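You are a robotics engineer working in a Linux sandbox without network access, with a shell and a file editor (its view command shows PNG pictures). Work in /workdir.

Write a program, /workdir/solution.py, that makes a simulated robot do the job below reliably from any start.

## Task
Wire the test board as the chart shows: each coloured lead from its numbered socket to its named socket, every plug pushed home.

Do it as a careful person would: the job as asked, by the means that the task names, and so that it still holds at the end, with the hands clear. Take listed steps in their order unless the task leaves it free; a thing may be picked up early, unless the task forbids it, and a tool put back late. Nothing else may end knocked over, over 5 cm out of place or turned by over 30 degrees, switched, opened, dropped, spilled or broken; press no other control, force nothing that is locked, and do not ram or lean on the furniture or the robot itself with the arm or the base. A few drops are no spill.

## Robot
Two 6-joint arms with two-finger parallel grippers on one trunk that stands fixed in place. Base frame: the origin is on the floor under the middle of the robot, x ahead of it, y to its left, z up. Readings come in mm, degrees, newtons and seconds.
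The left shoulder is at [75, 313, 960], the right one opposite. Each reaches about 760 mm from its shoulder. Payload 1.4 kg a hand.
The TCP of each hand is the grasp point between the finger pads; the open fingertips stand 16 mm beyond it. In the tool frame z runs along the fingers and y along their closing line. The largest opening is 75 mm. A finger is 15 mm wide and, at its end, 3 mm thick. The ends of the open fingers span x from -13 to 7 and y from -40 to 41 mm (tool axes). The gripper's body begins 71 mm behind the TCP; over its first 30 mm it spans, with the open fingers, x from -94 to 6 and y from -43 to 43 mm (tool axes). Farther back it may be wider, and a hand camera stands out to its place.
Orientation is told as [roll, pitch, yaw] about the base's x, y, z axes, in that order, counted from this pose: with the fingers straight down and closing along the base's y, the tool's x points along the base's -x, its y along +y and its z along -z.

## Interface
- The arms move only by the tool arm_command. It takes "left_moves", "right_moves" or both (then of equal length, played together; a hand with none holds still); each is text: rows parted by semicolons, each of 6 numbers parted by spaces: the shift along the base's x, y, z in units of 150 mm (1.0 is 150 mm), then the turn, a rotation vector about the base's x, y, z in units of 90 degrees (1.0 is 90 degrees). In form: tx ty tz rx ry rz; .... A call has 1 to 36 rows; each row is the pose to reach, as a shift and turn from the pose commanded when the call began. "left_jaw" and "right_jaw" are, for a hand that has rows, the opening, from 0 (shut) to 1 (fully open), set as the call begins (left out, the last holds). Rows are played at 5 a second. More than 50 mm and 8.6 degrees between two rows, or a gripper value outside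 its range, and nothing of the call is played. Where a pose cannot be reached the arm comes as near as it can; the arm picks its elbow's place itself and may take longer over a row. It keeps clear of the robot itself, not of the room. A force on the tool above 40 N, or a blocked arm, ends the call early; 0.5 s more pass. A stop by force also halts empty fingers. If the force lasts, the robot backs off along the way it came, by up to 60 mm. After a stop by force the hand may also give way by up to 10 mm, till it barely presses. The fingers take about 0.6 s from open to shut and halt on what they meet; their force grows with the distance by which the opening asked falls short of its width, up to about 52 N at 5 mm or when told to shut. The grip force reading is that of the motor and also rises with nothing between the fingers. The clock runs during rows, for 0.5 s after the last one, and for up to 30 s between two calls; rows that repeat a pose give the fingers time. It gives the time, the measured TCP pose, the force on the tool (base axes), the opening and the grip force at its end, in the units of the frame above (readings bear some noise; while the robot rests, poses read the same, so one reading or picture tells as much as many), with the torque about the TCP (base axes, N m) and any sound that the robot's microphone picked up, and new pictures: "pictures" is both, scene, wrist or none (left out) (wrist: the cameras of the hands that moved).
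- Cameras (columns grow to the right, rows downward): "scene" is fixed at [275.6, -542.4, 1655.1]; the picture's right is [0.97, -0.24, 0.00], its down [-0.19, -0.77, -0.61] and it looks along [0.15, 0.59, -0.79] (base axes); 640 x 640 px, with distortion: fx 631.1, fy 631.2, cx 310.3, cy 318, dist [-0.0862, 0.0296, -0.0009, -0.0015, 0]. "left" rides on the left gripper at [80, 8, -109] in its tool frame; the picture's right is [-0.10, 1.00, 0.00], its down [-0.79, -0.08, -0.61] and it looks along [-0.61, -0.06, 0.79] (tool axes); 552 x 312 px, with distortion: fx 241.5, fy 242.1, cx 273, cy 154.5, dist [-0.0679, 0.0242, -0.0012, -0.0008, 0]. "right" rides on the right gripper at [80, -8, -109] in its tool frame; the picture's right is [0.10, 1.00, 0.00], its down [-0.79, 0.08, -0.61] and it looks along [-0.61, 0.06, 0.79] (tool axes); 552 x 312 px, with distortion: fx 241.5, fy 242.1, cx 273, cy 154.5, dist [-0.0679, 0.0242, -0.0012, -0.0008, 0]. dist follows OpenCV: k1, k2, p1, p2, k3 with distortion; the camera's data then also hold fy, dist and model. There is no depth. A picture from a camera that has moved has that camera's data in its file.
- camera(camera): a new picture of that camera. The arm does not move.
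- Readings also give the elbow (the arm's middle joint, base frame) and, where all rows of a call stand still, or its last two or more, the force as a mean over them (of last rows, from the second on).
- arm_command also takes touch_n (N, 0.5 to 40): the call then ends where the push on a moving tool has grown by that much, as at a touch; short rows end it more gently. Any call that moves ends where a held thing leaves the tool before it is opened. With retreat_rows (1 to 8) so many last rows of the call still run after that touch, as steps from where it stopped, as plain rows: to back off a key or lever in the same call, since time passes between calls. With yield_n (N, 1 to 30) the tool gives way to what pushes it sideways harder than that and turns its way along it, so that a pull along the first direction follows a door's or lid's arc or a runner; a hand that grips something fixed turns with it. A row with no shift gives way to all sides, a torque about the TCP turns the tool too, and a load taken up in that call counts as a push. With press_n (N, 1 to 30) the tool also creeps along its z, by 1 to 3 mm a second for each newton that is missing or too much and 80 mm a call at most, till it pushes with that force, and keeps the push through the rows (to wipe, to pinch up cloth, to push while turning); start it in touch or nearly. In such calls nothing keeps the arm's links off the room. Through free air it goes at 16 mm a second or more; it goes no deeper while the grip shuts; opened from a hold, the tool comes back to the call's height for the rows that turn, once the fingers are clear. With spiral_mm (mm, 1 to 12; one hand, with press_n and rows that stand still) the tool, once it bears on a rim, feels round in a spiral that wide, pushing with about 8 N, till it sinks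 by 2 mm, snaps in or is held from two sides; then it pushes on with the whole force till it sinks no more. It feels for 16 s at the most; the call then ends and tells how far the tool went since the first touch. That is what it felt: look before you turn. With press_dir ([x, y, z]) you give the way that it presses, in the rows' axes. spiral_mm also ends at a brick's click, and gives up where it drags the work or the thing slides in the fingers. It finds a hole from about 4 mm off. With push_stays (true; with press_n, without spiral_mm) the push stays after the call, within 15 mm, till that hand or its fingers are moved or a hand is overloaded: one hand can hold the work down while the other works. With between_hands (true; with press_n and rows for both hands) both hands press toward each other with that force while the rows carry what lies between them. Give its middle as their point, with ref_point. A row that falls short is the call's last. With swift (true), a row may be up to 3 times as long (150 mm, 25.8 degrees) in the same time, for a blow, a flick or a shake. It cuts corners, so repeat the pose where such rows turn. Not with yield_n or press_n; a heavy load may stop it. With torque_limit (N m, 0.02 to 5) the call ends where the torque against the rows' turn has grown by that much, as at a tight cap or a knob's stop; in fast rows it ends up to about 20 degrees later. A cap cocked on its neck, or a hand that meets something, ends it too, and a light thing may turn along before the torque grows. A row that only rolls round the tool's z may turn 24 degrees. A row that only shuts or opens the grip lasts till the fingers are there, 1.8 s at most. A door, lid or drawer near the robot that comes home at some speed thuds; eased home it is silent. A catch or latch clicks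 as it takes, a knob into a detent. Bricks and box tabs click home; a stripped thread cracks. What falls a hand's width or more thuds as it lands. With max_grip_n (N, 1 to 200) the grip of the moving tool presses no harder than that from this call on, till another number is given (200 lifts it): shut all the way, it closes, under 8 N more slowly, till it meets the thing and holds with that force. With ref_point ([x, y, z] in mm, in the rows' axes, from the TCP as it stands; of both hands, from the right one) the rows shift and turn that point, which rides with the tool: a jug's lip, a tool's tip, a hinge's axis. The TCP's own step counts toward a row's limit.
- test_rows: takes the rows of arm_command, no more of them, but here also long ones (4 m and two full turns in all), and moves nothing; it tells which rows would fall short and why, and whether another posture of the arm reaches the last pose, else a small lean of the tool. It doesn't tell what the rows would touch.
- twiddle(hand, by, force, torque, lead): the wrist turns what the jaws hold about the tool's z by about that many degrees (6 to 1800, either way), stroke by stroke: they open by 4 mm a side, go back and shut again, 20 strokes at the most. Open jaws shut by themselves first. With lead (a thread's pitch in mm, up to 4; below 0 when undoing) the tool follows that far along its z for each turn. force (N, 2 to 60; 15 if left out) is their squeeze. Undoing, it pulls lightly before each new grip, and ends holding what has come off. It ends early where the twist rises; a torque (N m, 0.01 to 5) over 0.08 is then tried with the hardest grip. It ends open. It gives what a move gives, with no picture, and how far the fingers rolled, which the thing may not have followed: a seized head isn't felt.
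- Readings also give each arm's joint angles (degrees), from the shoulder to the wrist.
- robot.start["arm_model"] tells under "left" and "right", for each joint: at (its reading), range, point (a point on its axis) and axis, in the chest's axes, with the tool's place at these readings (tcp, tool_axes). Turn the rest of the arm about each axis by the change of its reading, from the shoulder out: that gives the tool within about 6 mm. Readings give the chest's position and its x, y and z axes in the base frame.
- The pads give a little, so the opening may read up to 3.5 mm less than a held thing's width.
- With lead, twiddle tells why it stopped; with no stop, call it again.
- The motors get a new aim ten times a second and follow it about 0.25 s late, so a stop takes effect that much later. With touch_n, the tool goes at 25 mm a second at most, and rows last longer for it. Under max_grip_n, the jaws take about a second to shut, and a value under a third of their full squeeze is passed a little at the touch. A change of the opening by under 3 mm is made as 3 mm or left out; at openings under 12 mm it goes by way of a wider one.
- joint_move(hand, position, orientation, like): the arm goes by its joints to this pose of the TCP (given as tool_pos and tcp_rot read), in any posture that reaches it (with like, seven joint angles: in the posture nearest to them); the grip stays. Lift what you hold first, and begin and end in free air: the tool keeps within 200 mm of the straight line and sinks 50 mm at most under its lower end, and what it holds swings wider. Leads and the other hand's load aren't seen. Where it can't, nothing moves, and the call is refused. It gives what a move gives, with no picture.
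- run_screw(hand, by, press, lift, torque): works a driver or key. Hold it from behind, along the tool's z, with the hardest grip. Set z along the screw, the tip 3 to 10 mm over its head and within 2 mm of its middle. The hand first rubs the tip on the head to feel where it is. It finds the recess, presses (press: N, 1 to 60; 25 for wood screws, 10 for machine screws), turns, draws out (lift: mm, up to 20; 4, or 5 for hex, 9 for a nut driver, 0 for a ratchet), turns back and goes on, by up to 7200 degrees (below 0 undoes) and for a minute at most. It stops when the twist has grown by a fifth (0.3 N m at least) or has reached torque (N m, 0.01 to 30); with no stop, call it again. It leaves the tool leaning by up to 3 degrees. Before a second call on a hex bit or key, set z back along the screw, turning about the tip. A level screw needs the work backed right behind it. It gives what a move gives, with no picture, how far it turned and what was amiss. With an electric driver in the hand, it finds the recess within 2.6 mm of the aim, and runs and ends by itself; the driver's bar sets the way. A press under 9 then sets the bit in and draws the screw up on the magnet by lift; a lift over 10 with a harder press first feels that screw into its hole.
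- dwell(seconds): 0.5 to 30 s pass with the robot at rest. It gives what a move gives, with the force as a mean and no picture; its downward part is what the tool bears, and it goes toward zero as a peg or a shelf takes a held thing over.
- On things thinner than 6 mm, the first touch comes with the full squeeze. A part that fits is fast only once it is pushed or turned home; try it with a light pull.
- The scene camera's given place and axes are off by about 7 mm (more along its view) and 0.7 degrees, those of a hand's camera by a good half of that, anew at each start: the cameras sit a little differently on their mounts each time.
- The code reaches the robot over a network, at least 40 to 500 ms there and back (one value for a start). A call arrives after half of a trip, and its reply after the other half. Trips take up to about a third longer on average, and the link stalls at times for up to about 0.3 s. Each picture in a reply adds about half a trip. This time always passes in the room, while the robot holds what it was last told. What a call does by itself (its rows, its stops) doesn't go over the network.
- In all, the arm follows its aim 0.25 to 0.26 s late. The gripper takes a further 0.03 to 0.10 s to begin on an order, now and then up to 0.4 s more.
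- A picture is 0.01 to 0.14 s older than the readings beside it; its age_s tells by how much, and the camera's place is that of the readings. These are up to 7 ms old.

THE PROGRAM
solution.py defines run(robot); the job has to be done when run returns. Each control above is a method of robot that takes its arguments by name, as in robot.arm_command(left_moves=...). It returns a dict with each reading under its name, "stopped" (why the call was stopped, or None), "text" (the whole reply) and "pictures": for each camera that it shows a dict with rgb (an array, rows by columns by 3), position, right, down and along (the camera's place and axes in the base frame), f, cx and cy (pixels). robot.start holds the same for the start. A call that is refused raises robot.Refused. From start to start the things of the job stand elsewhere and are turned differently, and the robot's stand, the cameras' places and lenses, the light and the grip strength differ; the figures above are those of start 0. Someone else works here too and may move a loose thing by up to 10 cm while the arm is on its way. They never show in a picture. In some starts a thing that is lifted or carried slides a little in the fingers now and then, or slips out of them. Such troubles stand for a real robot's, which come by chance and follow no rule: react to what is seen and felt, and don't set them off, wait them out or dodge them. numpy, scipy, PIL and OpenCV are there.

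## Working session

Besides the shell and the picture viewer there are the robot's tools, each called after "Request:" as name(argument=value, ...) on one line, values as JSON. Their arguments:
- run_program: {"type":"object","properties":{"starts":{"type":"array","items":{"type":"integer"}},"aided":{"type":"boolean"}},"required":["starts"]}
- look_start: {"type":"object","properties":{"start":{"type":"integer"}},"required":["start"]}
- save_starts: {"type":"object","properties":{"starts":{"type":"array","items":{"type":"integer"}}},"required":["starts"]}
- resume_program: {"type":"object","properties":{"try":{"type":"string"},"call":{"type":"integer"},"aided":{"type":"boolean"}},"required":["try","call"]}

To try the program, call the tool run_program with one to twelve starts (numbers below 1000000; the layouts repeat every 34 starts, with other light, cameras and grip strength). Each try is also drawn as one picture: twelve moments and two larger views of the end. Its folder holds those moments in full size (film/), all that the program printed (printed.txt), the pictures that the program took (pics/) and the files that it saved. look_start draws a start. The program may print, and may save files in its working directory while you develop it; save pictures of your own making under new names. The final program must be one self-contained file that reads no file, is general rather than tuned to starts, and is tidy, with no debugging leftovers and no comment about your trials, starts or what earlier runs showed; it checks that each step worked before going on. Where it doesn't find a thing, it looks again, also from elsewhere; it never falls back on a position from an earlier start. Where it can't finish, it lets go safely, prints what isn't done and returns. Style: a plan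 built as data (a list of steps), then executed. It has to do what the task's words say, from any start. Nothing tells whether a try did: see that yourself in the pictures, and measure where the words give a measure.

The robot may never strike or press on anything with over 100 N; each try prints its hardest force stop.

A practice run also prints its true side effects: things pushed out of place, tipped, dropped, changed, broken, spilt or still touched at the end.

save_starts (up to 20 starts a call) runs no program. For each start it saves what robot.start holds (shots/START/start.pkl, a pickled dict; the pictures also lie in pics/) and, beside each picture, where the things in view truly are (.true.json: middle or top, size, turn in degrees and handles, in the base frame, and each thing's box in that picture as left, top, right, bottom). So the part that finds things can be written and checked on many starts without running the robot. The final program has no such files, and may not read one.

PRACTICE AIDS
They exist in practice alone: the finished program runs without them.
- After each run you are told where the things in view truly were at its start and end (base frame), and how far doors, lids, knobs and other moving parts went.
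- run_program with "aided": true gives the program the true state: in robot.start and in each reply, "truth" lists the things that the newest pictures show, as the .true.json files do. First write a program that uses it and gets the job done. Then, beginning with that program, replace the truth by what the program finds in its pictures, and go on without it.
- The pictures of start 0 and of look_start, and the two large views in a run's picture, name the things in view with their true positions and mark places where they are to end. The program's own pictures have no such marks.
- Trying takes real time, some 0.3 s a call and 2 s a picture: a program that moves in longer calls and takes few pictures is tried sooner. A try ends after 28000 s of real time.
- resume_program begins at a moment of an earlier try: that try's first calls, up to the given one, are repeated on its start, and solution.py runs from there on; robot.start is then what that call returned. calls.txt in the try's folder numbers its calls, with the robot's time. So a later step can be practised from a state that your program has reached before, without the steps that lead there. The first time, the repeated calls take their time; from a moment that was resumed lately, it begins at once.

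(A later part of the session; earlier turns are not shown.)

```bash
cd /workdir && cat src/a_base.py src/b_fit.py
```

```text
"""Wires the test board as its chart shows.

Lengths are in mm, angles in degrees, forces in N, all in the robot's base frame unless told.
"""
import itertools
import time
from collections import defaultdict, namedtuple
from contextlib import suppress

import cv2
import numpy as np
from scipy.optimize import least_squares, linear_sum_assignment
from scipy.spatial.transform import Rotation
from scipy.special import ndtr

HANDS = ("left", "right")
SIDE = {"left": 1, "right": -1}
OTHER = {"left": "right", "right": "left"}
UP = np.array([0.0, 0.0, 1.0])
TABLE_Z = 740.0

Pose = namedtuple("Pose", "p R")


class Failed(Exception):
    """A step did not do what it should."""


# ---------------------------------------------------------------- geometry

def unit(v):
    v = np.asarray(v, float)
    return v / np.maximum(np.linalg.norm(v, axis=-1, keepdims=True), 1e-9)


def dist(a, b=0.0):
    return np.linalg.norm(np.asarray(a, float) - b, axis=-1)


def wrap(angle, period=360.0):
    return (angle + period / 2) % period - period / 2


def heading(v):
    return np.degrees(np.arctan2(v[1], v[0]))


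def rx(a):
    c, s = np.cos(np.radians(a)), np.sin(np.radians(a))
    return np.array([[1, 0, 0], [0, c, -s], [0, s, c]])


def ry(a):
    c, s = np.cos(np.radians(a)), np.sin(np.radians(a))
    return np.array([[c, 0, s], [0, 1, 0], [-s, 0, c]])


def rz(a):
    c, s = np.cos(np.radians(a)), np.sin(np.radians(a))
    return np.array([[c, -s, 0], [s, c, 0], [0, 0, 1]])


def rotvec(R):
    return Rotation.from_matrix(R).as_rotvec()


def rotmat(v):
    return Rotation.from_rotvec(v).as_matrix()


def angle_of(R):
    return np.degrees(np.arccos(np.clip((np.trace(R) - 1) / 2, -1, 1)))


def place(pose, points):
    """Points given in the frame of a pose, in the outer frame."""
    return pose.p + np.asarray(points, float) @ pose.R.T


def compose(a, b):
    return Pose(a.p + a.R @ b.p, a.R @ b.R)


def inverse(a):
    return Pose(-a.R.T @ a.p, a.R.T)


def shifted(pose, by):
    return Pose(pose.p + by, pose.R)


DOWN = np.diag([-1.0, 1.0, -1.0])


def pointing(yaw, tilt):
    """Tool axes with the fingers raised by tilt from straight down toward yaw, camera below."""
    return rz(yaw) @ ry(-tilt) @ DOWN


# ---------------------------------------------------------------- the arms

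# The elbow is kept from its last degrees: the readings of a straight arm are far off.
JOINT_RANGE = np.array([[-148, 173], [-88, 118], [27, 175], [-88, 88], [2, 178], [-118, 118]], float)
JOINT_STIFFNESS = np.array([200.0, 400.0, 200.0, 15.0, 15.0, 15.0])  # N m per radian
UPPER_ARM, FOREARM, WRIST_DROP = 264.0, np.array([245.0, 0.0, 60.0]), 74.0
WRIST_TO_TCP = np.array([44.0, 0.0, 166.3])


def shoulder(hand):
    return np.array([60.0, 300.0 * SIDE[hand], 960.0])


def forward(hand, q):
    """The tool's pose, and each joint's axis and place, at joint angles q."""
    s = SIDE[hand]
    swing = rz(-s * q[0])
    p2 = shoulder(hand) + 20 * swing[:, 0]
    p3 = p2 + UPPER_ARM * (swing @ ry(q[1]))[:, 2]
    p4 = p3 + swing @ ry(q[1] + q[2] - 90) @ FOREARM
    r4 = swing @ ry(q[1] + q[2] + q[3] - 180)
    wrist = p4 - WRIST_DROP * r4[:, 2]
    r5 = r4 @ rx(s * (q[4] - 90))
    R = r5 @ rz(s * q[5]) @ DOWN
    axes = np.array([-s * UP, swing[:, 1], swing[:, 1], swing[:, 1], s * r4[:, 0], s * r5[:, 2]])
    return Pose(wrist + R @ WRIST_TO_TCP, R), axes, np.array([shoulder(hand), p2, p3, p4, wrist, wrist])


def joints(hand, pose):
    """Joint angles for a tool pose, and a number above 0 if it is too far away."""
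    s = SIDE[hand]
    d = pose.p - pose.R @ WRIST_TO_TCP - shoulder(hand)
    azimuth = heading(d)
    m = rz(-azimuth) @ pose.R @ DOWN
    pitch = -np.arctan2(m[0, 2], m[2, 2])
    lean, roll = np.degrees([-np.arcsin(np.clip(m[1, 2], -1, 1)), np.arctan2(m[1, 0], m[1, 1])])
    r = np.hypot(d[0], d[1]) - 20 - WRIST_DROP * np.sin(pitch)
    z = d[2] + WRIST_DROP * np.cos(pitch)
    fore = dist(FOREARM)
    cosine = (r * r + z * z - UPPER_ARM ** 2 - fore ** 2) / (2 * UPPER_ARM * fore)
    bend = np.arccos(np.clip(cosine, -1, 1))
    q2 = np.degrees(np.arctan2(r, z) - np.arctan2(fore * np.sin(bend), UPPER_ARM + fore * np.cos(bend)))
    q3 = np.degrees(bend + np.arctan2(FOREARM[2], FOREARM[0]))
    q = np.array([-s * azimuth, q2, q3, 180 - np.degrees(pitch) - q2 - q3, 90 + s * lean, s * roll])
    return q, max(cosine - 1, 0.0)


# ---------------------------------------------------------------- pictures

class View:
    """One picture with its camera."""

    def __init__(self, picture, pose, white=None, crisp=1.0):
        self.pose, self.white, self.crisp = pose, white, crisp
        self.rgb = np.asarray(picture["rgb"], np.float32)
        self.focal = np.array([picture["f"], picture.get("fy", picture["f"])], float)
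        self.centre = np.array([picture["cx"], picture["cy"]], float)
        self.dist = np.asarray(picture.get("dist", np.zeros(5)), float)
        self.covered = np.zeros(self.rgb.shape[:2], np.uint8)

    def pixels(self, points):
        """Where points show; those behind or far beside the camera land outside the picture."""
        c = (np.asarray(points, float) - self.pose.p) @ self.pose.R
        depth = np.maximum(c[..., 2], 1e-3)
        x, y = np.clip(c[..., 0] / depth, -2, 2), np.clip(c[..., 1] / depth, -2, 2)
        k1, k2, p1, p2, k3 = self.dist
        r2 = x * x + y * y
        gain = 1 + r2 * (k1 + r2 * (k2 + r2 * k3))
        u = x * gain + 2 * p1 * x * y + p2 * (r2 + 2 * x * x)
        v = y * gain + p1 * (r2 + 2 * y * y) + 2 * p2 * x * y
        return np.stack([u, v], -1) * self.focal + self.centre

    def rays(self, pixels):
        pixels = np.asarray(pixels, float)
        K = np.array([[self.focal[0], 0, self.centre[0]], [0, self.focal[1], self.centre[1]], [0, 0, 1]])
        flat = cv2.undistortPoints(pixels.reshape(-1, 1, 2), K, self.dist)[:, 0]
        return unit(np.c_[flat, np.ones(len(flat))] @ self.pose.R.T).reshape(pixels.shape[:-1] + (3,))

    def inside(self, pixels, margin=0.0):
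        size = np.array(self.rgb.shape[1::-1])
        return ((pixels >= margin) & (pixels <= size - 1 - margin)).all(-1)

    def cover(self, corners):
        """Leaves out the part of the picture that a solid with these corners covers."""
        cv2.fillConvexPoly(self.covered, cv2.convexHull(self.pixels(corners).round().astype(np.int32)), 1)

    def cover_box(self, frame, low, high):
        corners = place(frame, np.stack(np.meshgrid(*np.linspace(low, high, 7).T), -1).reshape(-1, 3))
        near = self.inside(self.pixels(corners), -100)
        if near.any():
            self.cover(corners[near])

    def shows(self, pixels):
        return self.inside(pixels, 1) & (self.sample(pixels, self.covered) == 0)

    def sample(self, pixels, image=None):
        image = self.rgb if image is None else image
        flat = np.asarray(pixels, np.float32).reshape(-1, 2)
        grid = np.zeros((len(flat) // 1024 + 1, 1024, 2), np.float32)
        grid.reshape(-1, 2)[:len(flat)] = flat
        values = cv2.remap(image, grid, None, cv2.INTER_LINEAR, borderMode=cv2.BORDER_REPLICATE)
        return values.reshape((-1,) + image.shape[2:])[:len(flat)].reshape(pixels.shape[:-1] + image.shape[2:])


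# ---------------------------------------------------------------- fitting models to edges

Edges = namedtuple("Edges", "points along weight bright")


def box_hides(eye, points, low, high):
    """Whether a box lies between the eye and the points (all in the box's frame)."""
    way = eye - points
    way = np.where(np.abs(way) < 1e-6, 1e-6, way)
    a, b = (np.asarray(low) - points) / way, (np.asarray(high) - points) / way
    enter, leave = np.minimum(a, b).max(-1), np.maximum(a, b).min(-1)
    return (leave > np.maximum(enter, 0)) & (enter < 1)


def trace_edges(view, points, along, reach, bright=None):
    """Seeks the picture's edge across each model edge.

    Gives the offset in pixels, its strength, the strength right on the model's edge, and how
    the offset follows a move of the point. With bright (a step toward the brighter side), only
    edges of that sense count.
    """
    at = view.pixels(points)
    tangent = unit(view.pixels(points + 0.3 * along) - at)
    normal = tangent[..., ::-1] * [1, -1]
    slope = np.stack([((view.pixels(points + 0.3 * axis) - at) * normal).sum(-1) / 0.3 for axis in np.eye(3)], -1)
    pace = max(0.5, reach / 8)
    count = int(np.ceil(reach / pace)) + 1
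    offsets = np.arange(-count, count + 1) * pace
    line = at[..., None, :] + normal[..., None, :] * offsets[:, None]
    colour = sum(view.sample(line + k * tangent[..., None, :]) for k in (-1.2, 0.0, 1.2)) / 3
    change = colour[..., 2:, :] - colour[..., :-2, :]
    strength = np.sqrt((change ** 2).sum(-1))
    if bright is not None:
        sense = np.sign((slope * bright).sum(-1))[..., None]
        strength = strength * (change.sum(-1) * sense >= 0)
    offsets = offsets[1:-1]
    best = (np.sqrt(strength) * (1 - 0.4 * (offsets / offsets[-1]) ** 2)).argmax(-1).clip(1, len(offsets) - 2)
    before, peak, after = (np.take_along_axis(strength, best[..., None] + k, -1)[..., 0] for k in (-1, 0, 1))
    offset = offsets[best] + pace * np.clip(0.5 * (before - after) / np.minimum(before - 2 * peak + after, -1e-3), -1, 1)
    seen = view.inside(at, 2)
    return offset, peak * seen, strength[..., count - 1] * seen, slope


def fit_poses(views, p, R, model, prior, spread, reaches):
    """Refines many poses of a model at once.

    model(eye) gives the edges that show from eye, in the model's frame. The poses are drawn
    toward prior, whose spread is a 6 by 6 matrix (mm and radians). Gives places, axes and
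    each pose's support in the pictures.
    """
    precision = np.linalg.inv(spread)
    for reach in reaches:
        away = np.c_[p - prior.p, rotvec(R @ np.swapaxes(prior.R, -1, -2))]
        normal, pull = np.tile(precision, (len(p), 1, 1)), -away @ precision
        support = -0.5 * np.einsum("hi,ij,hj->h", away, precision, away)
        for view in views:
            edges = model(np.einsum("hji,hj->hi", R, view.pose.p - p))
            turned = [None if v is None else v @ np.swapaxes(R, 1, 2) for v in (edges.points, edges.along, edges.bright)]
            points = turned[0] + p[:, None]
            offset, strength, on_edge, slope = trace_edges(view, points, turned[1], reach, turned[2])
            weight = edges.weight * (view.sample(view.pixels(points), view.covered) == 0)
            support += (weight * (np.log1p(on_edge / (6 * view.crisp)) - 0.6)).sum(1)
            scale = max(0.4, reach / 3)
            weight = weight * strength ** 2 / (strength ** 2 + 64) / (scale ** 2 + offset ** 2)
            jacobian = np.concatenate([slope, np.cross(turned[0], slope)], -1)
            normal += np.einsum("hn,hni,hnj->hij", weight, jacobian, jacobian)
            pull += np.einsum("hn,hni->hi", weight * offset, jacobian)
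        step = np.linalg.solve(normal, pull[..., None])[..., 0]
        p, R = p + step[:, :3], rotmat(step[:, 3:]) @ R
    return p, R, support


def spread_of(mm, degrees, axes=np.eye(3)):
    """The spread of a pose, from standard deviations along and about the given axes."""
    frame = np.kron(np.eye(2), axes)
    return frame @ np.diag(np.r_[np.ones(3) * mm, np.radians(np.ones(3) * degrees)] ** 2) @ frame.T


# ---------------------------------------------------------------- the hand in its own camera
# Points on the open finger at +y, in the tool's frame.

FINGER_OUTSIDE = np.array([(4.5, 40.9, 14.5), (4.5, 45.3, -9.5), (4.5, 62.0, -50.0)])
FINGER_INSIDE = np.array([(-8.5, 37.5, 11.5), (-15.5, 37.5, 0.5), (-26.5, 37.5, -14.5), (-40.5, 37.5, -36.5)])
FINGER_END = np.array([4.5, 39.2, 15.8])
OPEN = 75.0


def hand_mask(view, tool, width):
    """The pixels that the camera's own gripper covers."""
    tip = np.r_[FINGER_OUTSIDE[:2], FINGER_INSIDE[:2], [FINGER_END, (4.5, 37.5, 15.8)]]
    root = np.r_[FINGER_OUTSIDE[1:], FINGER_INSIDE[1:], [(4.5, 63, -70), (-58, 37.5, -55)]]
    parts = [(part - [0, (OPEN - width) / 2, 0]) * [1, s, 1] for part in (tip, root) for s in (1, -1)]
    parts.append(np.array(list(itertools.product((4.5,), (-20 - width * 0.6, 20 + width * 0.6), (-60, -125)))))
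    mask = np.zeros(view.rgb.shape[:2], np.uint8)
    for part in parts:
        cv2.fillConvexPoly(mask, cv2.convexHull(view.pixels(place(tool, part)).round().astype(np.int32)), 1)
    return cv2.dilate(mask, np.ones((3, 3), np.uint8))


def fit_mount(pictures, mount):
    """The camera's true pose on its tool, from the outline of the open fingers."""
    rows = []
    for s in (1, -1):
        for line, out in ((FINGER_OUTSIDE * [1, s, 1], s), (FINGER_INSIDE * [1, s, 1], -s)):
            rows += [np.r_[a + t * (b - a), unit(b - a), 0, out, 0]
                     for a, b in zip(line, line[1:]) for t in np.linspace(0.15, 0.85, 6)]
        rows += [np.r_[FINGER_END * [1, s, 1], 0, 1, 0, UP]] * 4
    points, along, bright = np.split(np.array(rows), 3, axis=1)
    starts = mount.p + np.array(list(itertools.product((-5.0, 0.0, 5.0), repeat=3)))
    p, R, support = fit_poses([View(picture, mount) for picture in pictures], starts, np.tile(np.eye(3), (27, 1, 1)),
                              lambda eye: Edges(points - mount.p, along, np.ones((len(eye), len(points))), bright),
                              Pose(mount.p, np.eye(3)), spread_of(4, 0.2), (8, 6, 4, 3, 2, 1.5, 1.5))
    best = support.argmax()
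    return compose(inverse(Pose(p[best] - R[best] @ mount.p, R[best])), mount)


# ---------------------------------------------------------------- the board
# Its frame: origin on the wood under the middle of the numbered row, x toward the named row, y along the rows.

SOCKETS = 8
PITCH, NAMED_X, SOCKET_Z, BOARD_Z = 42.0, 95.0, 22.0, TABLE_Z + 15
BAR = np.array([[-14.0, -167.0, 0.0], [14.0, 167.0, SOCKET_Z]])
BLOCK = np.array([[-12.0, -13.0, 0.0], [12.0, 13.0, SOCKET_Z]])
WOOD = np.array([[-54.0, -179.0], [163.0, 179.0]])
NUMBER_LABEL = np.array([[-41.0, -15.0], [-19.0, 15.0]])
NAME_LABEL = np.array([[57.0, -20.0], [73.0, 20.0]])
HOLE = np.array([[-4.35, -6.0], [4.35, 6.0]])

Socket = namedtuple("Socket", "named index")


def mouth(socket):
    """The middle of a socket's opening, in the board's frame."""
    return np.array([NAMED_X * socket.named, ((SOCKETS - 1) / 2 - socket.index) * PITCH, SOCKET_Z])


def board_edges():
    rows = []

    def outline(corners, z, inside_bright, sides, count):
        (x0, y0), (x1, y1) = corners[0][:2], corners[1][:2]
        for t in (np.arange(count) + 0.7) / (count + 0.4):
            x, y = x0 + t * (x1 - x0), y0 + t * (y1 - y0)
            for side, point, inward in (("f", (x0, y), (1, 0)), ("b", (x1, y), (-1, 0)),
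                                        ("r", (x, y0), (0, 1)), ("l", (x, y1), (0, -1))):
                if side in sides:
                    rows.append([*point, z, inward[1], inward[0], 0, *np.multiply(inward, inside_bright), 0])

    for index in range(SOCKETS):
        near, far = mouth(Socket(False, index))[:2], mouth(Socket(True, index))[:2]
        outline(NUMBER_LABEL + near, 0, 1, "fbrl", 4)
        outline(NAME_LABEL + near, 0, 1, "fb", 4)
        outline(NAME_LABEL + near, 0, 1, "rl", 2)
        outline(HOLE + far, SOCKET_Z, -1, "fbrl", 3)
        outline(BLOCK[:, :2] + far, SOCKET_Z, 1, "brl", 3)
        rows += [[*far + BLOCK[0, :2] * [1, side], z, *UP, 1, side, 0] for side in (1, -1) for z in (4.5, 11, 17.5)]
    outline(BAR, 0, -1, "f", 24)
    outline(BAR, SOCKET_Z, -1, "b", 24)
    outline(BAR, SOCKET_Z, -1, "rl", 4)
    return np.split(np.array(rows, float), 3, axis=1)


BOARD_EDGES = board_edges()


def board_model(eye):
    points, along, bright = BOARD_EDGES
    boxes = [BAR] + [BLOCK + mouth(Socket(True, index)) * [1, 1, 0] for index in range(SOCKETS)]
    hidden = np.any([box_hides(eye[:, None], points, low + 0.6, high - 0.6) for low, high in boxes], 0)
    return Edges(points, along, 1.0 - hidden, bright)


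def fit_board(view, guess, doubt=4.0):
    """The board as this picture shows it, from a guess good to about doubt, and its support."""
    steps = (-1.5, 0, 1.5)
    starts = guess.p + doubt * np.array(list(itertools.product(steps, steps, (0,))))
    p, R, support = fit_poses([view], starts, np.tile(guess.R, (len(starts), 1, 1)), board_model, guess,
                              spread_of(2 * doubt, doubt / 2), (7, 6, 5, 4, 3, 2, 1.5, 1.5))
    best = support.argmax()
    return Pose(p[best], R[best]), support[best]


def crispness(view, board):
    """How strongly a picture shows the board's edges, as a share of what a bright, sharp camera does."""
    edges = board_model(place(inverse(board), [view.pose.p]))
    points = place(board, edges.points)
    strength = trace_edges(view, points, edges.along @ board.R.T, 1.5)[2]
    return np.clip(np.median(strength[(edges.weight[0] > 0) & view.shows(view.pixels(points))]) / 70, 0.5, 1.0)


def seek_board(view):
    """Finds the board anywhere on the table, by its blue bar and white labels on brown wood.

    The camera may look some degrees off its readings, so several leans of it are tried.
    """
    warmth = np.log((view.rgb[..., 0] + 8) / (view.rgb[..., 2] + 8))
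    warmth = np.clip(warmth - np.median(warmth[view.covered == 0]), -0.5, 0.5) * (view.covered == 0)
    cell, half = 4.0, np.array([112.0, 200.0])
    around = np.stack(np.mgrid[-half[0]:half[0]:cell, -half[1]:half[1]:cell], -1)
    kernels = {}
    for yaw in range(-18, 19, 3):
        x, y = np.moveaxis(around @ rz(yaw)[:2, :2], -1, 0)
        on_wood = (x > WOOD[0, 0]) & (np.abs(y) < WOOD[1, 1])
        label = (x > NUMBER_LABEL[0, 0]) & (x < NUMBER_LABEL[1, 0]) & (np.abs(wrap(y - PITCH / 2, PITCH)) < NUMBER_LABEL[1, 1])
        label |= (x > NAME_LABEL[0, 0]) & (x < NAME_LABEL[1, 0])
        low = on_wood * ((x < BAR[0, 0] - 2) | ((x > 42) & (x < 80))) - 2.0 * label * (np.abs(y) < 168)
        kernels[yaw] = (low.astype(np.float32), -np.float32((np.abs(x) < BAR[1, 0]) & (np.abs(y) < BAR[1, 1])))
    ground = np.stack(np.mgrid[120:780:cell, -480:600:cell], -1)
    found = []
    for a, b in itertools.product(range(-8, 9, 4), repeat=2):
        lean = Pose(view.pose.p - rx(a) @ ry(b) @ view.pose.p, rx(a) @ ry(b))
        flats = []
        for z in (BOARD_Z, BOARD_Z + SOCKET_Z):
            pixels = view.pixels(place(lean, np.dstack([ground, np.full(ground.shape[:2], z)])))
            flats.append(np.float32(view.sample(pixels, np.float32(warmth)) * view.inside(pixels)))
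        for yaw, pair in kernels.items():
            score = sum(cv2.matchTemplate(flat, kernel, cv2.TM_CCORR) for flat, kernel in zip(flats, pair))
            i, j = np.unravel_index(score.argmax(), score.shape)
            found.append((score[i, j], compose(lean, Pose(np.r_[ground[i, j] + half, BOARD_Z], rz(yaw)))))
    found.sort(key=lambda item: -item[0])
    best = max((fit_board(view, guess, 6.0) for _, guess in found[:6]), key=lambda item: item[1])[0]
    return max((fit_board(view, shifted(best, k * PITCH * best.R[:, 1])) for k in range(-3, 4)), key=lambda item: item[1])


# ---------------------------------------------------------------- the plug
# Its frame: origin in the middle of the body's shoulder, z toward the tip, x along the body's wider side.

BODY = np.array([[-8.0, -7.0, -24.0], [8.0, 7.0, 0.0]])
TIP = np.array([[-5.25, -3.75, 0.0], [5.25, 3.75, 8.5]])
TIP_END = np.array([3.6, 2.9, 10.0])
ROUNDING, BOOT_END, BOOT_RADII = 1.2, -33.0, (4.5, 2.9)


def plug_edges():
    """Rows of point, direction, the normals of the two faces that meet there, and the rounding."""
    rows = []

    def edge(a, b, first, second, count, radius=0.0):
        first, second = unit(first), unit(second)
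        for t in (np.arange(count) + 0.8) / (count + 0.6):
            rows.append(np.r_[a + t * (b - a) - radius * (first + second), unit(b - a), first, second, radius])

    for sx, sy in itertools.product((1, -1), repeat=2):
        for (low, high), count, radius in ((BODY, 6, ROUNDING), (TIP, 3, 0.0)):
            corner = high * [sx, sy, 0]
            edge(corner + UP * low[2], corner + UP * high[2], (sx, 0, 0), (0, sy, 0), count, radius)
    for axis, sign in itertools.product((0, 1), (1, -1)):
        out, across = sign * np.eye(3)[axis], np.eye(3)[1 - axis]
        for half, z, first, second, radius in ((BODY[1], BODY[0, 2], out, -UP, ROUNDING), (BODY[1], 0, out, UP, ROUNDING),
                                               (TIP[1], 0, out, out, 0.0), (TIP[1], TIP[1, 2], out, out + UP, 0.0),
                                               (TIP_END, TIP_END[2], out + UP, UP, 0.0)):
            middle, span = out * half[axis] + UP * z, across * half[1 - axis]
            edge(middle - span, middle + span, first, second, 4 if radius else 3, radius)
    return np.split(np.array(rows), [3, 6, 9, 12], axis=1)


PLUG_EDGES = plug_edges()


def plug_model(eye):
    points, along, first, second, radius = PLUG_EDGES
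    way = unit(eye[:, None] - points)
    facing = np.stack([(way * first).sum(-1), (way * second).sum(-1)])
    front, outline = facing.max(0), facing.min(0) < 0
    inner = 0.4 * np.clip(facing.min(0) / 0.2 - 1, 0, 1)
    weight = np.clip(front / 0.1, 0, 1) * np.where(outline | (first == second).all(1), 1.0, inner)
    grazing = unit(np.cross(way, along))
    grazing *= np.sign((grazing * (first + second)).sum(-1, keepdims=True))
    points = points + radius * np.where(outline[..., None], grazing, unit(first + second))
    sideways, toward = unit(np.cross(eye, UP))[:, None], unit(eye * [1, 1, 0])[:, None]
    t, sign = np.array([0.25, 0.55, 0.85] * 2)[:, None], np.repeat([1, -1], 3)[:, None]
    slant = sideways * sign * (BOOT_RADII[1] - BOOT_RADII[0]) + UP * (BOOT_END - BODY[0, 2])
    boot = sideways * sign * BOOT_RADII[0] + UP * BODY[0, 2] + t * slant
    points = np.concatenate([points, boot, toward * BOOT_RADII[1] + UP * BOOT_END], 1)
    along = np.concatenate([np.broadcast_to(along, way.shape), unit(slant), sideways], 1)
    weight = np.c_[weight, np.ones((len(eye), len(t))), np.full(len(eye), 2.0)]
    for (low, high), margin in ((BODY, 0.7), (TIP, 0.3)):
        weight = weight * ~box_hides(eye[:, None], points, low + margin, high - margin)
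    return Edges(points, along, weight, None)
```

```bash
cd /workdir && cat src/c_see.py
```

```text
# ---------------------------------------------------------------- colours
# As shares of the white of the board's labels.

COLOURS = {"red": (0.82, 0.28, 0.27), "green": (0.27, 0.64, 0.38), "blue": (0.27, 0.45, 0.80),
           "orange": (0.95, 0.55, 0.25), "purple": (0.53, 0.34, 0.74), "brown": (0.53, 0.35, 0.25),
           "white": (1.0, 1.0, 1.0), "yellow": (1.02, 0.86, 0.26)}


def label_white(view, board):
    """The colours that this picture gives to the white of the number labels."""
    spots = [mouth(Socket(False, index)) * [1, 1, 0] + [NUMBER_LABEL[:, 0].mean(), y, 0]
             for index in range(SOCKETS) for y in (-11, 11)]
    pixels = view.pixels(place(board, spots))
    return view.sample(pixels)[view.shows(pixels)]


def unlike(shades, colour, light=0.45):
    """How far shades are from a colour; brightness counts less than hue."""
    ratio = np.log((shades + 0.05) / np.add(colour, 0.05))
    level = ratio.mean(-1)
    return np.hypot(dist(ratio, level[..., None]) / 0.25, level / light)


# ---------------------------------------------------------------- the chart
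# Its frame: origin in the middle of the card's foot, z up the card, y to its left, x out of its back.

Lead = namedtuple("Lead", "colour numbered named")

CHART_LEAN, CHART_PITCH = 30.0, 50.0
CHART_CARD = ((-5.0, -220.0, 0.0), (150.0, 220.0, 320.0))
CHART_ROWS = ((83.0, 14.5), (231.0, 11.5))  # each row's height on the card, and half that of its squares
CHART_SQUARES = np.array([[(0.0, ((SOCKETS - 1) / 2 - index) * CHART_PITCH, z) for index in range(SOCKETS)]
                          for z, _ in CHART_ROWS])
CHART_PAPER = CHART_SQUARES[:, :, None] + np.array([[0, CHART_PITCH / 2, 0], [0, -CHART_PITCH / 2, 0]])


def chart_model(eye):
    rows = []
    for squares, (_, half) in zip(CHART_SQUARES, CHART_ROWS):
        for middle, side, t in itertools.product(squares, (1, -1), (-8, 8)):
            rows += [np.r_[middle + [0, side * 14.5, t], UP], np.r_[middle + [0, t, side * half], 0, 1, 0]]
    points, along = np.split(np.array(rows), 2, axis=1)
    return Edges(points, along, np.ones((len(eye), len(points))), None)


def read_chart(view, board):
    """The chart's pose, and the colour of each of its squares against its paper (nan where it doesn't show)."""
    feet = place(board, np.stack(np.mgrid[170:380:8, -260:261:8, -15:-14], -1).reshape(-1, 3))
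    found = []
    for yaw in range(-35, 36, 5):
        R = board.R @ rz(yaw) @ ry(CHART_LEAN)
        pixels = view.pixels(feet[:, None, None] + CHART_SQUARES @ R.T)
        beside = view.pixels(feet[:, None, None, None] + CHART_PAPER @ R.T)
        squares, paper = view.sample(pixels), view.sample(beside)
        contrast = dist(paper, squares[..., None, :]).min(-1) - dist(paper[..., 0, :], paper[..., 1, :])
        score = (contrast.clip(-30, 60) * view.shows(pixels) * view.shows(beside).all(-1)).sum((1, 2))
        found += [(score[k], feet[k], R) for k in np.argsort(-score)[:2]]
    _, p, R = max(found, key=lambda item: item[0])
    starts = p + CHART_PITCH * np.arange(-2, 3)[:, None] * R[:, 1]
    p, R, support = fit_poses([view], starts, np.tile(R, (5, 1, 1)), chart_model, Pose(p, R),
                              spread_of([15, 100, 8], 4, R), (6, 5, 4, 3, 2, 2))
    chart = Pose(p[support.argmax()], R[support.argmax()])
    pixels, beside = view.pixels(place(chart, CHART_SQUARES)), view.pixels(place(chart, CHART_PAPER))
    shown = view.shows(pixels) & view.shows(beside).all(-1) & (support.max() > 60)
    return chart, np.where(shown[..., None], view.sample(pixels) / view.sample(beside).mean(2), np.nan)


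def leads_of(squares):
    """The leads that the chart's two rows of coloured squares ask for; None if a square is in doubt."""
    if np.isnan(squares).any():
        return None
    costs = [np.array([unlike(row, colour) for colour in COLOURS.values()]) for row in squares]
    orders = [linear_sum_assignment(cost)[1] for cost in costs]
    if any((cost.argmin(1) != order).any() for cost, order in zip(costs, orders)):
        return None
    return [Lead(colour, Socket(False, int(low)), Socket(True, int(high))) for colour, low, high in zip(COLOURS, *orders)]


# ---------------------------------------------------------------- finding plugs

Plug = namedtuple("Plug", "pose support")

PLUG_MIDDLE = np.array([0.0, 0.0, -12.0])
PLUG_REACHES = (5, 4, 3, 2, 2, 1.5, 1.5)


def spot_plugs(view, plane, half, colour, turns, count, shaded=False):
    """Where a plane shows something like a plug: a coloured body with a black boot.

    The search covers half mm each way along the plane's x and y, with the plug turned by any of
    turns from x. Gives the bodies' middles and the ways that they point.
    """
    cell = 1.5
    flat = np.stack(np.mgrid[-half[0] - 30:half[0] + 30:cell, -half[1] - 30:half[1] + 30:cell, 0:1], -1)[:, :, 0]
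    pixels = view.pixels(place(plane, flat))
    shades, shown = view.sample(pixels) / view.white, view.shows(pixels)
    like = np.float32(np.exp(-unlike(shades, COLOURS[colour], 0.9 if shaded else 0.45) ** 2 / 2) * shown)
    dark = np.float32(np.clip((0.55 - shades.max(-1)) / 0.3, 0, 1) * shown)
    around = np.stack(np.mgrid[-30:30.1:cell, -30:30.1:cell], -1)
    scores = []
    for turn in turns:
        x, y = np.moveaxis(around @ rz(turn)[:2, :2], -1, 0)
        y = np.abs(y)

        def mean(image, inside):
            return cv2.filter2D(image, -1, np.float32(inside) / inside.sum())

        body = mean(like, (np.abs(x) < 10) & (y < 6)) - 0.6 * mean(like, (np.abs(x) < 14) & (y > 12) & (y < 17))
        boot = mean(dark, (np.abs(x + 16.5) < 3.5) & (y < 3)) - 0.7 * mean(dark, (np.abs(x + 19) < 5) & (y > 8) & (y < 12))
        if shaded and colour == "white":
            body = 1 - mean(dark, (x > -10) & (x < 20) & (y < 12)) - mean(np.float32(~shown), (np.abs(x + 17) < 8) & (y < 8))
        scores.append(np.maximum(body, 0) * (np.maximum(boot, 0) + 0.1))
    scores = np.array(scores)
    best, which = scores.max(0), scores.argmax(0)
    rows, columns = np.nonzero((best == cv2.dilate(best, np.ones((11, 11)))) & (best > 0.015))
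    return [(place(plane, flat[i, j]), plane.R @ rz(turns[which[i, j]])[:, 0])
            for i, j in sorted(zip(rows, columns), key=lambda at: -best[at])[:count]]


def plug_at(middle, tip, wide):
    """The pose of a plug from its body's middle, the way its tip points and about that of its wide side."""
    narrow = unit(np.cross(tip, wide))
    R = np.c_[np.cross(narrow, tip), narrow, tip]
    return Pose(middle - R @ PLUG_MIDDLE, R)


def fit_plug(views, starts, spread, reaches=PLUG_REACHES):
    """The best fit of a plug from several starting poses, each with this spread."""
    p, R = np.array([pose.p for pose in starts]), np.array([pose.R for pose in starts])
    p, R, support = fit_poses(views, p, R, plug_model, Pose(p, R), spread, reaches)
    best = support.argmax()
    return Plug(Pose(p[best], R[best]), support[best])


def plug_shades(view, plug):
    """The colours of a plug's body, on the face that the camera sees best, of its boot and of its tip; nan if hidden."""
    eye = (view.pose.p - plug.p) @ plug.R
    out = np.eye(3)[np.abs(eye[:2]).argmax()]
    across, face = np.cross(out, UP), out * np.sign(eye)
    shades = []
    for offset, half, heights in ((face * BODY[1], 3, (-7, -12, -17)), (face * 3, 1, (-27, -28.5, -30)),
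                                  (face * TIP[1], 1.5, (3.5, 5, 6.5))):
        points = np.array([offset + t * across + z * UP for t in (-half, 0, half) for z in heights])
        pixels = view.pixels(place(plug, points))
        shown = view.shows(pixels) & ~(box_hides(eye, points, BODY[0] - 1, BODY[1] + 1) & (half < 3))
        shades.append(np.median(view.sample(pixels)[shown], 0) / view.white if shown.sum() > 4 else np.full(3, np.nan))
    return shades


def looks_like(view, plug, colour, ground):
    """Whether what shows of a plug at this pose has the right colours, allowing for glare, and not that of the ground."""
    body, boot, end = plug_shades(view, plug)
    costs = {name: min(np.hypot(unlike(body, np.add(shade, glare)), 3 * glare) for glare in (0, 0.1, 0.2, 0.3))
             for name, shade in COLOURS.items()}
    return (costs[colour] < min(1.2, unlike(body, ground)) and min(costs, key=costs.get) == colour
            and not boot.min() > 0.5 * body.min() + 0.15 and not unlike(end, COLOURS["white"]) > 1.5)


def might_be(view, plug, colour):
    """Whether what shows of a plug at this pose has about the right hue and a dark boot, in any light."""
    body, boot, _ = plug_shades(view, plug)
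    seen, wanted = (np.divide(shade, np.mean(shade) + 0.01) - 1 for shade in (body, COLOURS[colour]))
    seen, wanted = seen - seen.mean(), wanted - wanted.mean()
    hue = dist(seen) < 0.3 if colour == "white" else unit(seen) @ unit(wanted) > 0.88 and dist(seen) > 0.18 * dist(wanted)
    return hue and not boot.min() > 0.6 * body.max() + 0.1


def lying_plugs(view, colour, middle, half, z, rough=False):
    """The plugs of one colour that lie about a place on ground of height z, the clearest first."""
    plugs = []
    for spot, tip in spot_plugs(view, Pose(np.r_[middle[:2], z + 9], np.eye(3)), half, colour, range(0, 360, 15), 5):
        starts = [plug_at(spot - 2 * UP + step * tip, rz(turn) @ tip, np.cross(UP, tip))
                  for step in (-4, 0, 4) for turn in (-10, 10)]
        plug = fit_plug([view], starts, spread_of([6, 6, 6], 15) if rough else spread_of([5, 5, 1.5], [5, 5, 12]))
        around = view.pixels(spot + np.array([rz(turn) @ [32, 0, -9] for turn in range(0, 360, 20)]))
        if (plug.support > 38 and looks_like(view, plug.pose, colour, np.median(view.sample(around), 0) / view.white)
                and all(dist(plug.pose.p, other.pose.p) > 10 for other in plugs)):
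            plugs.append(plug)
    return sorted(plugs, key=lambda plug: -plug.support)


def crossing(eyes, points, guess):
    """Where the lines from eyes through points come nearest to each other; the guess settles what they leave open."""
    across = [np.eye(3) - np.outer(way, way) for way in unit(np.subtract(points, eyes))]
    return np.linalg.solve(sum(across) + 0.002 * np.eye(3), sum(a @ eye for a, eye in zip(across, eyes)) + 0.002 * guess)


def sight_axes(view, point):
    """Axes for a plane that faces the camera at a point: x downward, z along the line of sight."""
    way = unit(point - view.pose.p)
    level = unit(np.cross(way, -UP))
    return np.c_[np.cross(level, way), level, way]


def hanging_plug(view, colour, middle, half):
    """The plug that hangs near a place, within half mm (up or down, sideways); None if there is none.

    It mostly points down, but on a kinked cable any way. Its distance and roll are rough.
    """
    def fitted(boot, ways, scales):
        sight = unit(boot - view.pose.p)
        starts = [plug_at(view.pose.p + scale * (boot - view.pose.p) + 16.5 * way, way, rotmat(roll * way) @ np.cross(way, sight))
                  for scale in scales for way in ways for roll in (0.3, 1.3, 2.3)]
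        return fit_plug([view], starts, spread_of([4, 4, 20], 9, sight_axes(view, boot)), (6, 5, 4, 3, 2, 2, 1.5, 1.5))

    facing, plugs = unit((middle - view.pose.p) * [1, 1, 0]), []
    plane = Pose(middle, np.c_[-UP, np.cross(facing, -UP), facing])
    for turns, usual in ((range(-75, 76, 15), (0, 17, -17)), (range(-180, 180, 15), range(-120, 121, 24))):
        for spot, tip in spot_plugs(view, plane, half, colour, turns, 4, True):
            ways = [tip, unit(tip + facing), unit(tip - facing)] + [plane.R @ rz(turn)[:, 0] for turn in usual]
            plug = fitted(spot - 16.5 * tip, ways, (0.9, 1.1))
            plugs += [plug, fitted(place(plug.pose, [0, 0, -28.5]), [plug.pose.R[:, 2]], (0.8, 0.9, 1.0, 1.1, 1.25))]
        plugs = [plug for plug in plugs if plug.support > 36 and might_be(view, plug.pose, colour)]
        if any(plug.support > 60 and plug.pose.R[2, 2] < -0.7 for plug in plugs):
            break
    return max(plugs, key=lambda plug: plug.support, default=None)


def roll_misfit(view, middle, rolls):
    """How badly the run of shades across a plug's body and tip suits each of these turns about its axis."""
    tip, sight = rolls[0, :, 2], middle - view.pose.p
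    across = unit(np.cross(tip, sight))
    x = np.arange(-13.0, 13.1, 0.3)
    slope = abs(unit(sight) @ tip)
    total = 0.0
    for half, radius, heights, worth in ((BODY[1], 0.9, (9 - 12 * slope) * np.linspace(-1, 1, 15), 1.0),
                                         (TIP[1], 0.3, np.linspace(15.5, 19, 5), 0.6)):
        reach = x[np.abs(x) < dist(half) + 2.5]
        profile = view.sample(view.pixels(middle + heights[:, None, None] * tip + reach[:, None] * across)).mean(0)
        corners = (half - radius) * [(1, 1, 0), (1, -1, 0), (-1, -1, 0), (-1, 1, 0)] @ np.swapaxes(rolls, 1, 2)
        depth = corners @ unit(sight)
        seen = corners @ across / (1 + depth / dist(sight))
        inner = np.take_along_axis(seen, depth.argmin(1)[:, None], 1)[:, 0] * (1 + radius / dist(half))
        edges = np.stack([seen.min(1) - radius, inner, seen.max(1) + radius], -1)
        shift, scale, blur = np.array(list(itertools.product(np.arange(-1.2, 1.3, 0.15), (0.985, 1.0, 1.015), (0.4, 0.6, 0.85)))).T[..., None, None]
        steps = ndtr((reach - (edges[:, None, :, None] * scale + shift)) / blur)
        basis = -np.diff(steps, axis=-2, prepend=1, append=0)
        alike = np.outer([0, 1, -1, 0], [0, 1, -1, 0]) * 0.3 + 1e-3 * np.eye(4)
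        pull = basis @ profile
        error = (profile ** 2).sum() - (pull * np.linalg.solve(basis @ np.swapaxes(basis, -1, -2) + alike, pull)).sum((-1, -2))
        total = total + worth * np.log(error.min(1) / len(reach) + 4)
    return total


def plug_from(views, plugs):
    """The pose of a plug that was found in pictures from different sides; its roll may be a quarter turn off."""
    eyes, middles = np.array([view.pose.p for view in views]), np.array([place(plug, PLUG_MIDDLE) for plug in plugs])
    middle = crossing(eyes, middles, middles[-1])
    sights = unit(middles - eyes)
    normals = unit(np.cross(sights, [plug.R[:, 2] for plug in plugs]))
    tip = unit(np.linalg.solve(normals.T @ normals + 0.005 * np.eye(3), plugs[-1].R[:, 2]))
    rolls = np.array([plug_at(middle, tip, plugs[-1].R[:, 0]).R @ rz(angle) for angle in range(0, 180, 3)])
    seen = [point + sight * ((middle - point) @ sight) for point, sight in zip(middles, sights)]
    misfit = sum(roll_misfit(*pair, rolls) for pair in zip(views, seen))
    return plug_at(seen[-1], tip, rolls[misfit.argmin(), :, 0])


def plug_near(view, guess, colour, doubt, depth=None, turn=3.0):
    """The plug within about doubt of a guess, or None. It lies at the guess's height, unless a doubt in depth is given."""
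    axes = sight_axes(view, guess.p) if depth else np.eye(3)
    steps = np.linspace(-doubt, doubt, 2 * int(np.ceil(doubt / 3.5)) + 1)
    p = guess.p + np.array(list(itertools.product(steps, steps, (0,)))) @ axes.T
    R = np.tile(guess.R, (len(p), 1, 1))
    p, R, support = fit_poses([view], p, R, plug_model, Pose(p, R), spread_of([3, 3, depth or 1], turn, axes), PLUG_REACHES)
    for k in np.argsort(-support)[:8]:
        if support[k] > 20 and might_be(view, Pose(p[k], R[k]), colour):
            return Plug(Pose(p[k], R[k]), support[k])
    return None


def lying_near(view, guess, colour, doubt):
    """The plug that lies near a guess, or None: flat and within doubt of it, unless it fits much better farther off or tilted."""
    flat, loose = plug_near(view, guess, colour, doubt), plug_near(view, guess, colour, doubt + 8, 5.0, 7.0)
    return flat if flat and (not loose or flat.support > loose.support - 4) else loose


def held_plug(view, tool, held, across=0.4, along=2.0, slant=1.5):
    """Where the plug sits in the fingers, from about where it sat; the numbers tell how unsure that is."""
    guess = compose(tool, held)
    closing = tool.R[:, 1]
    axes = np.c_[closing, np.cross(guess.R[:, 2], closing), guess.R[:, 2]]
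    steps, turns = (np.linspace(-1.3, 1.3, 2 * int(doubt / size) + 3) * doubt for doubt, size in ((along, 2), (slant, 5)))
    p, R = (np.array(part) for part in zip(*((guess.p + step * axes[:, 2], rotmat(np.radians(turn) * closing) @ guess.R)
                                             for step in steps for turn in turns)))
    p, R, support = fit_poses([view], p, R, plug_model, guess, spread_of([0.7, across, along], [slant, 1.5, 1.5], axes), PLUG_REACHES)
    best = support.argmax()
    return Plug(compose(inverse(tool), Pose(p[best], R[best])), support[best])
```

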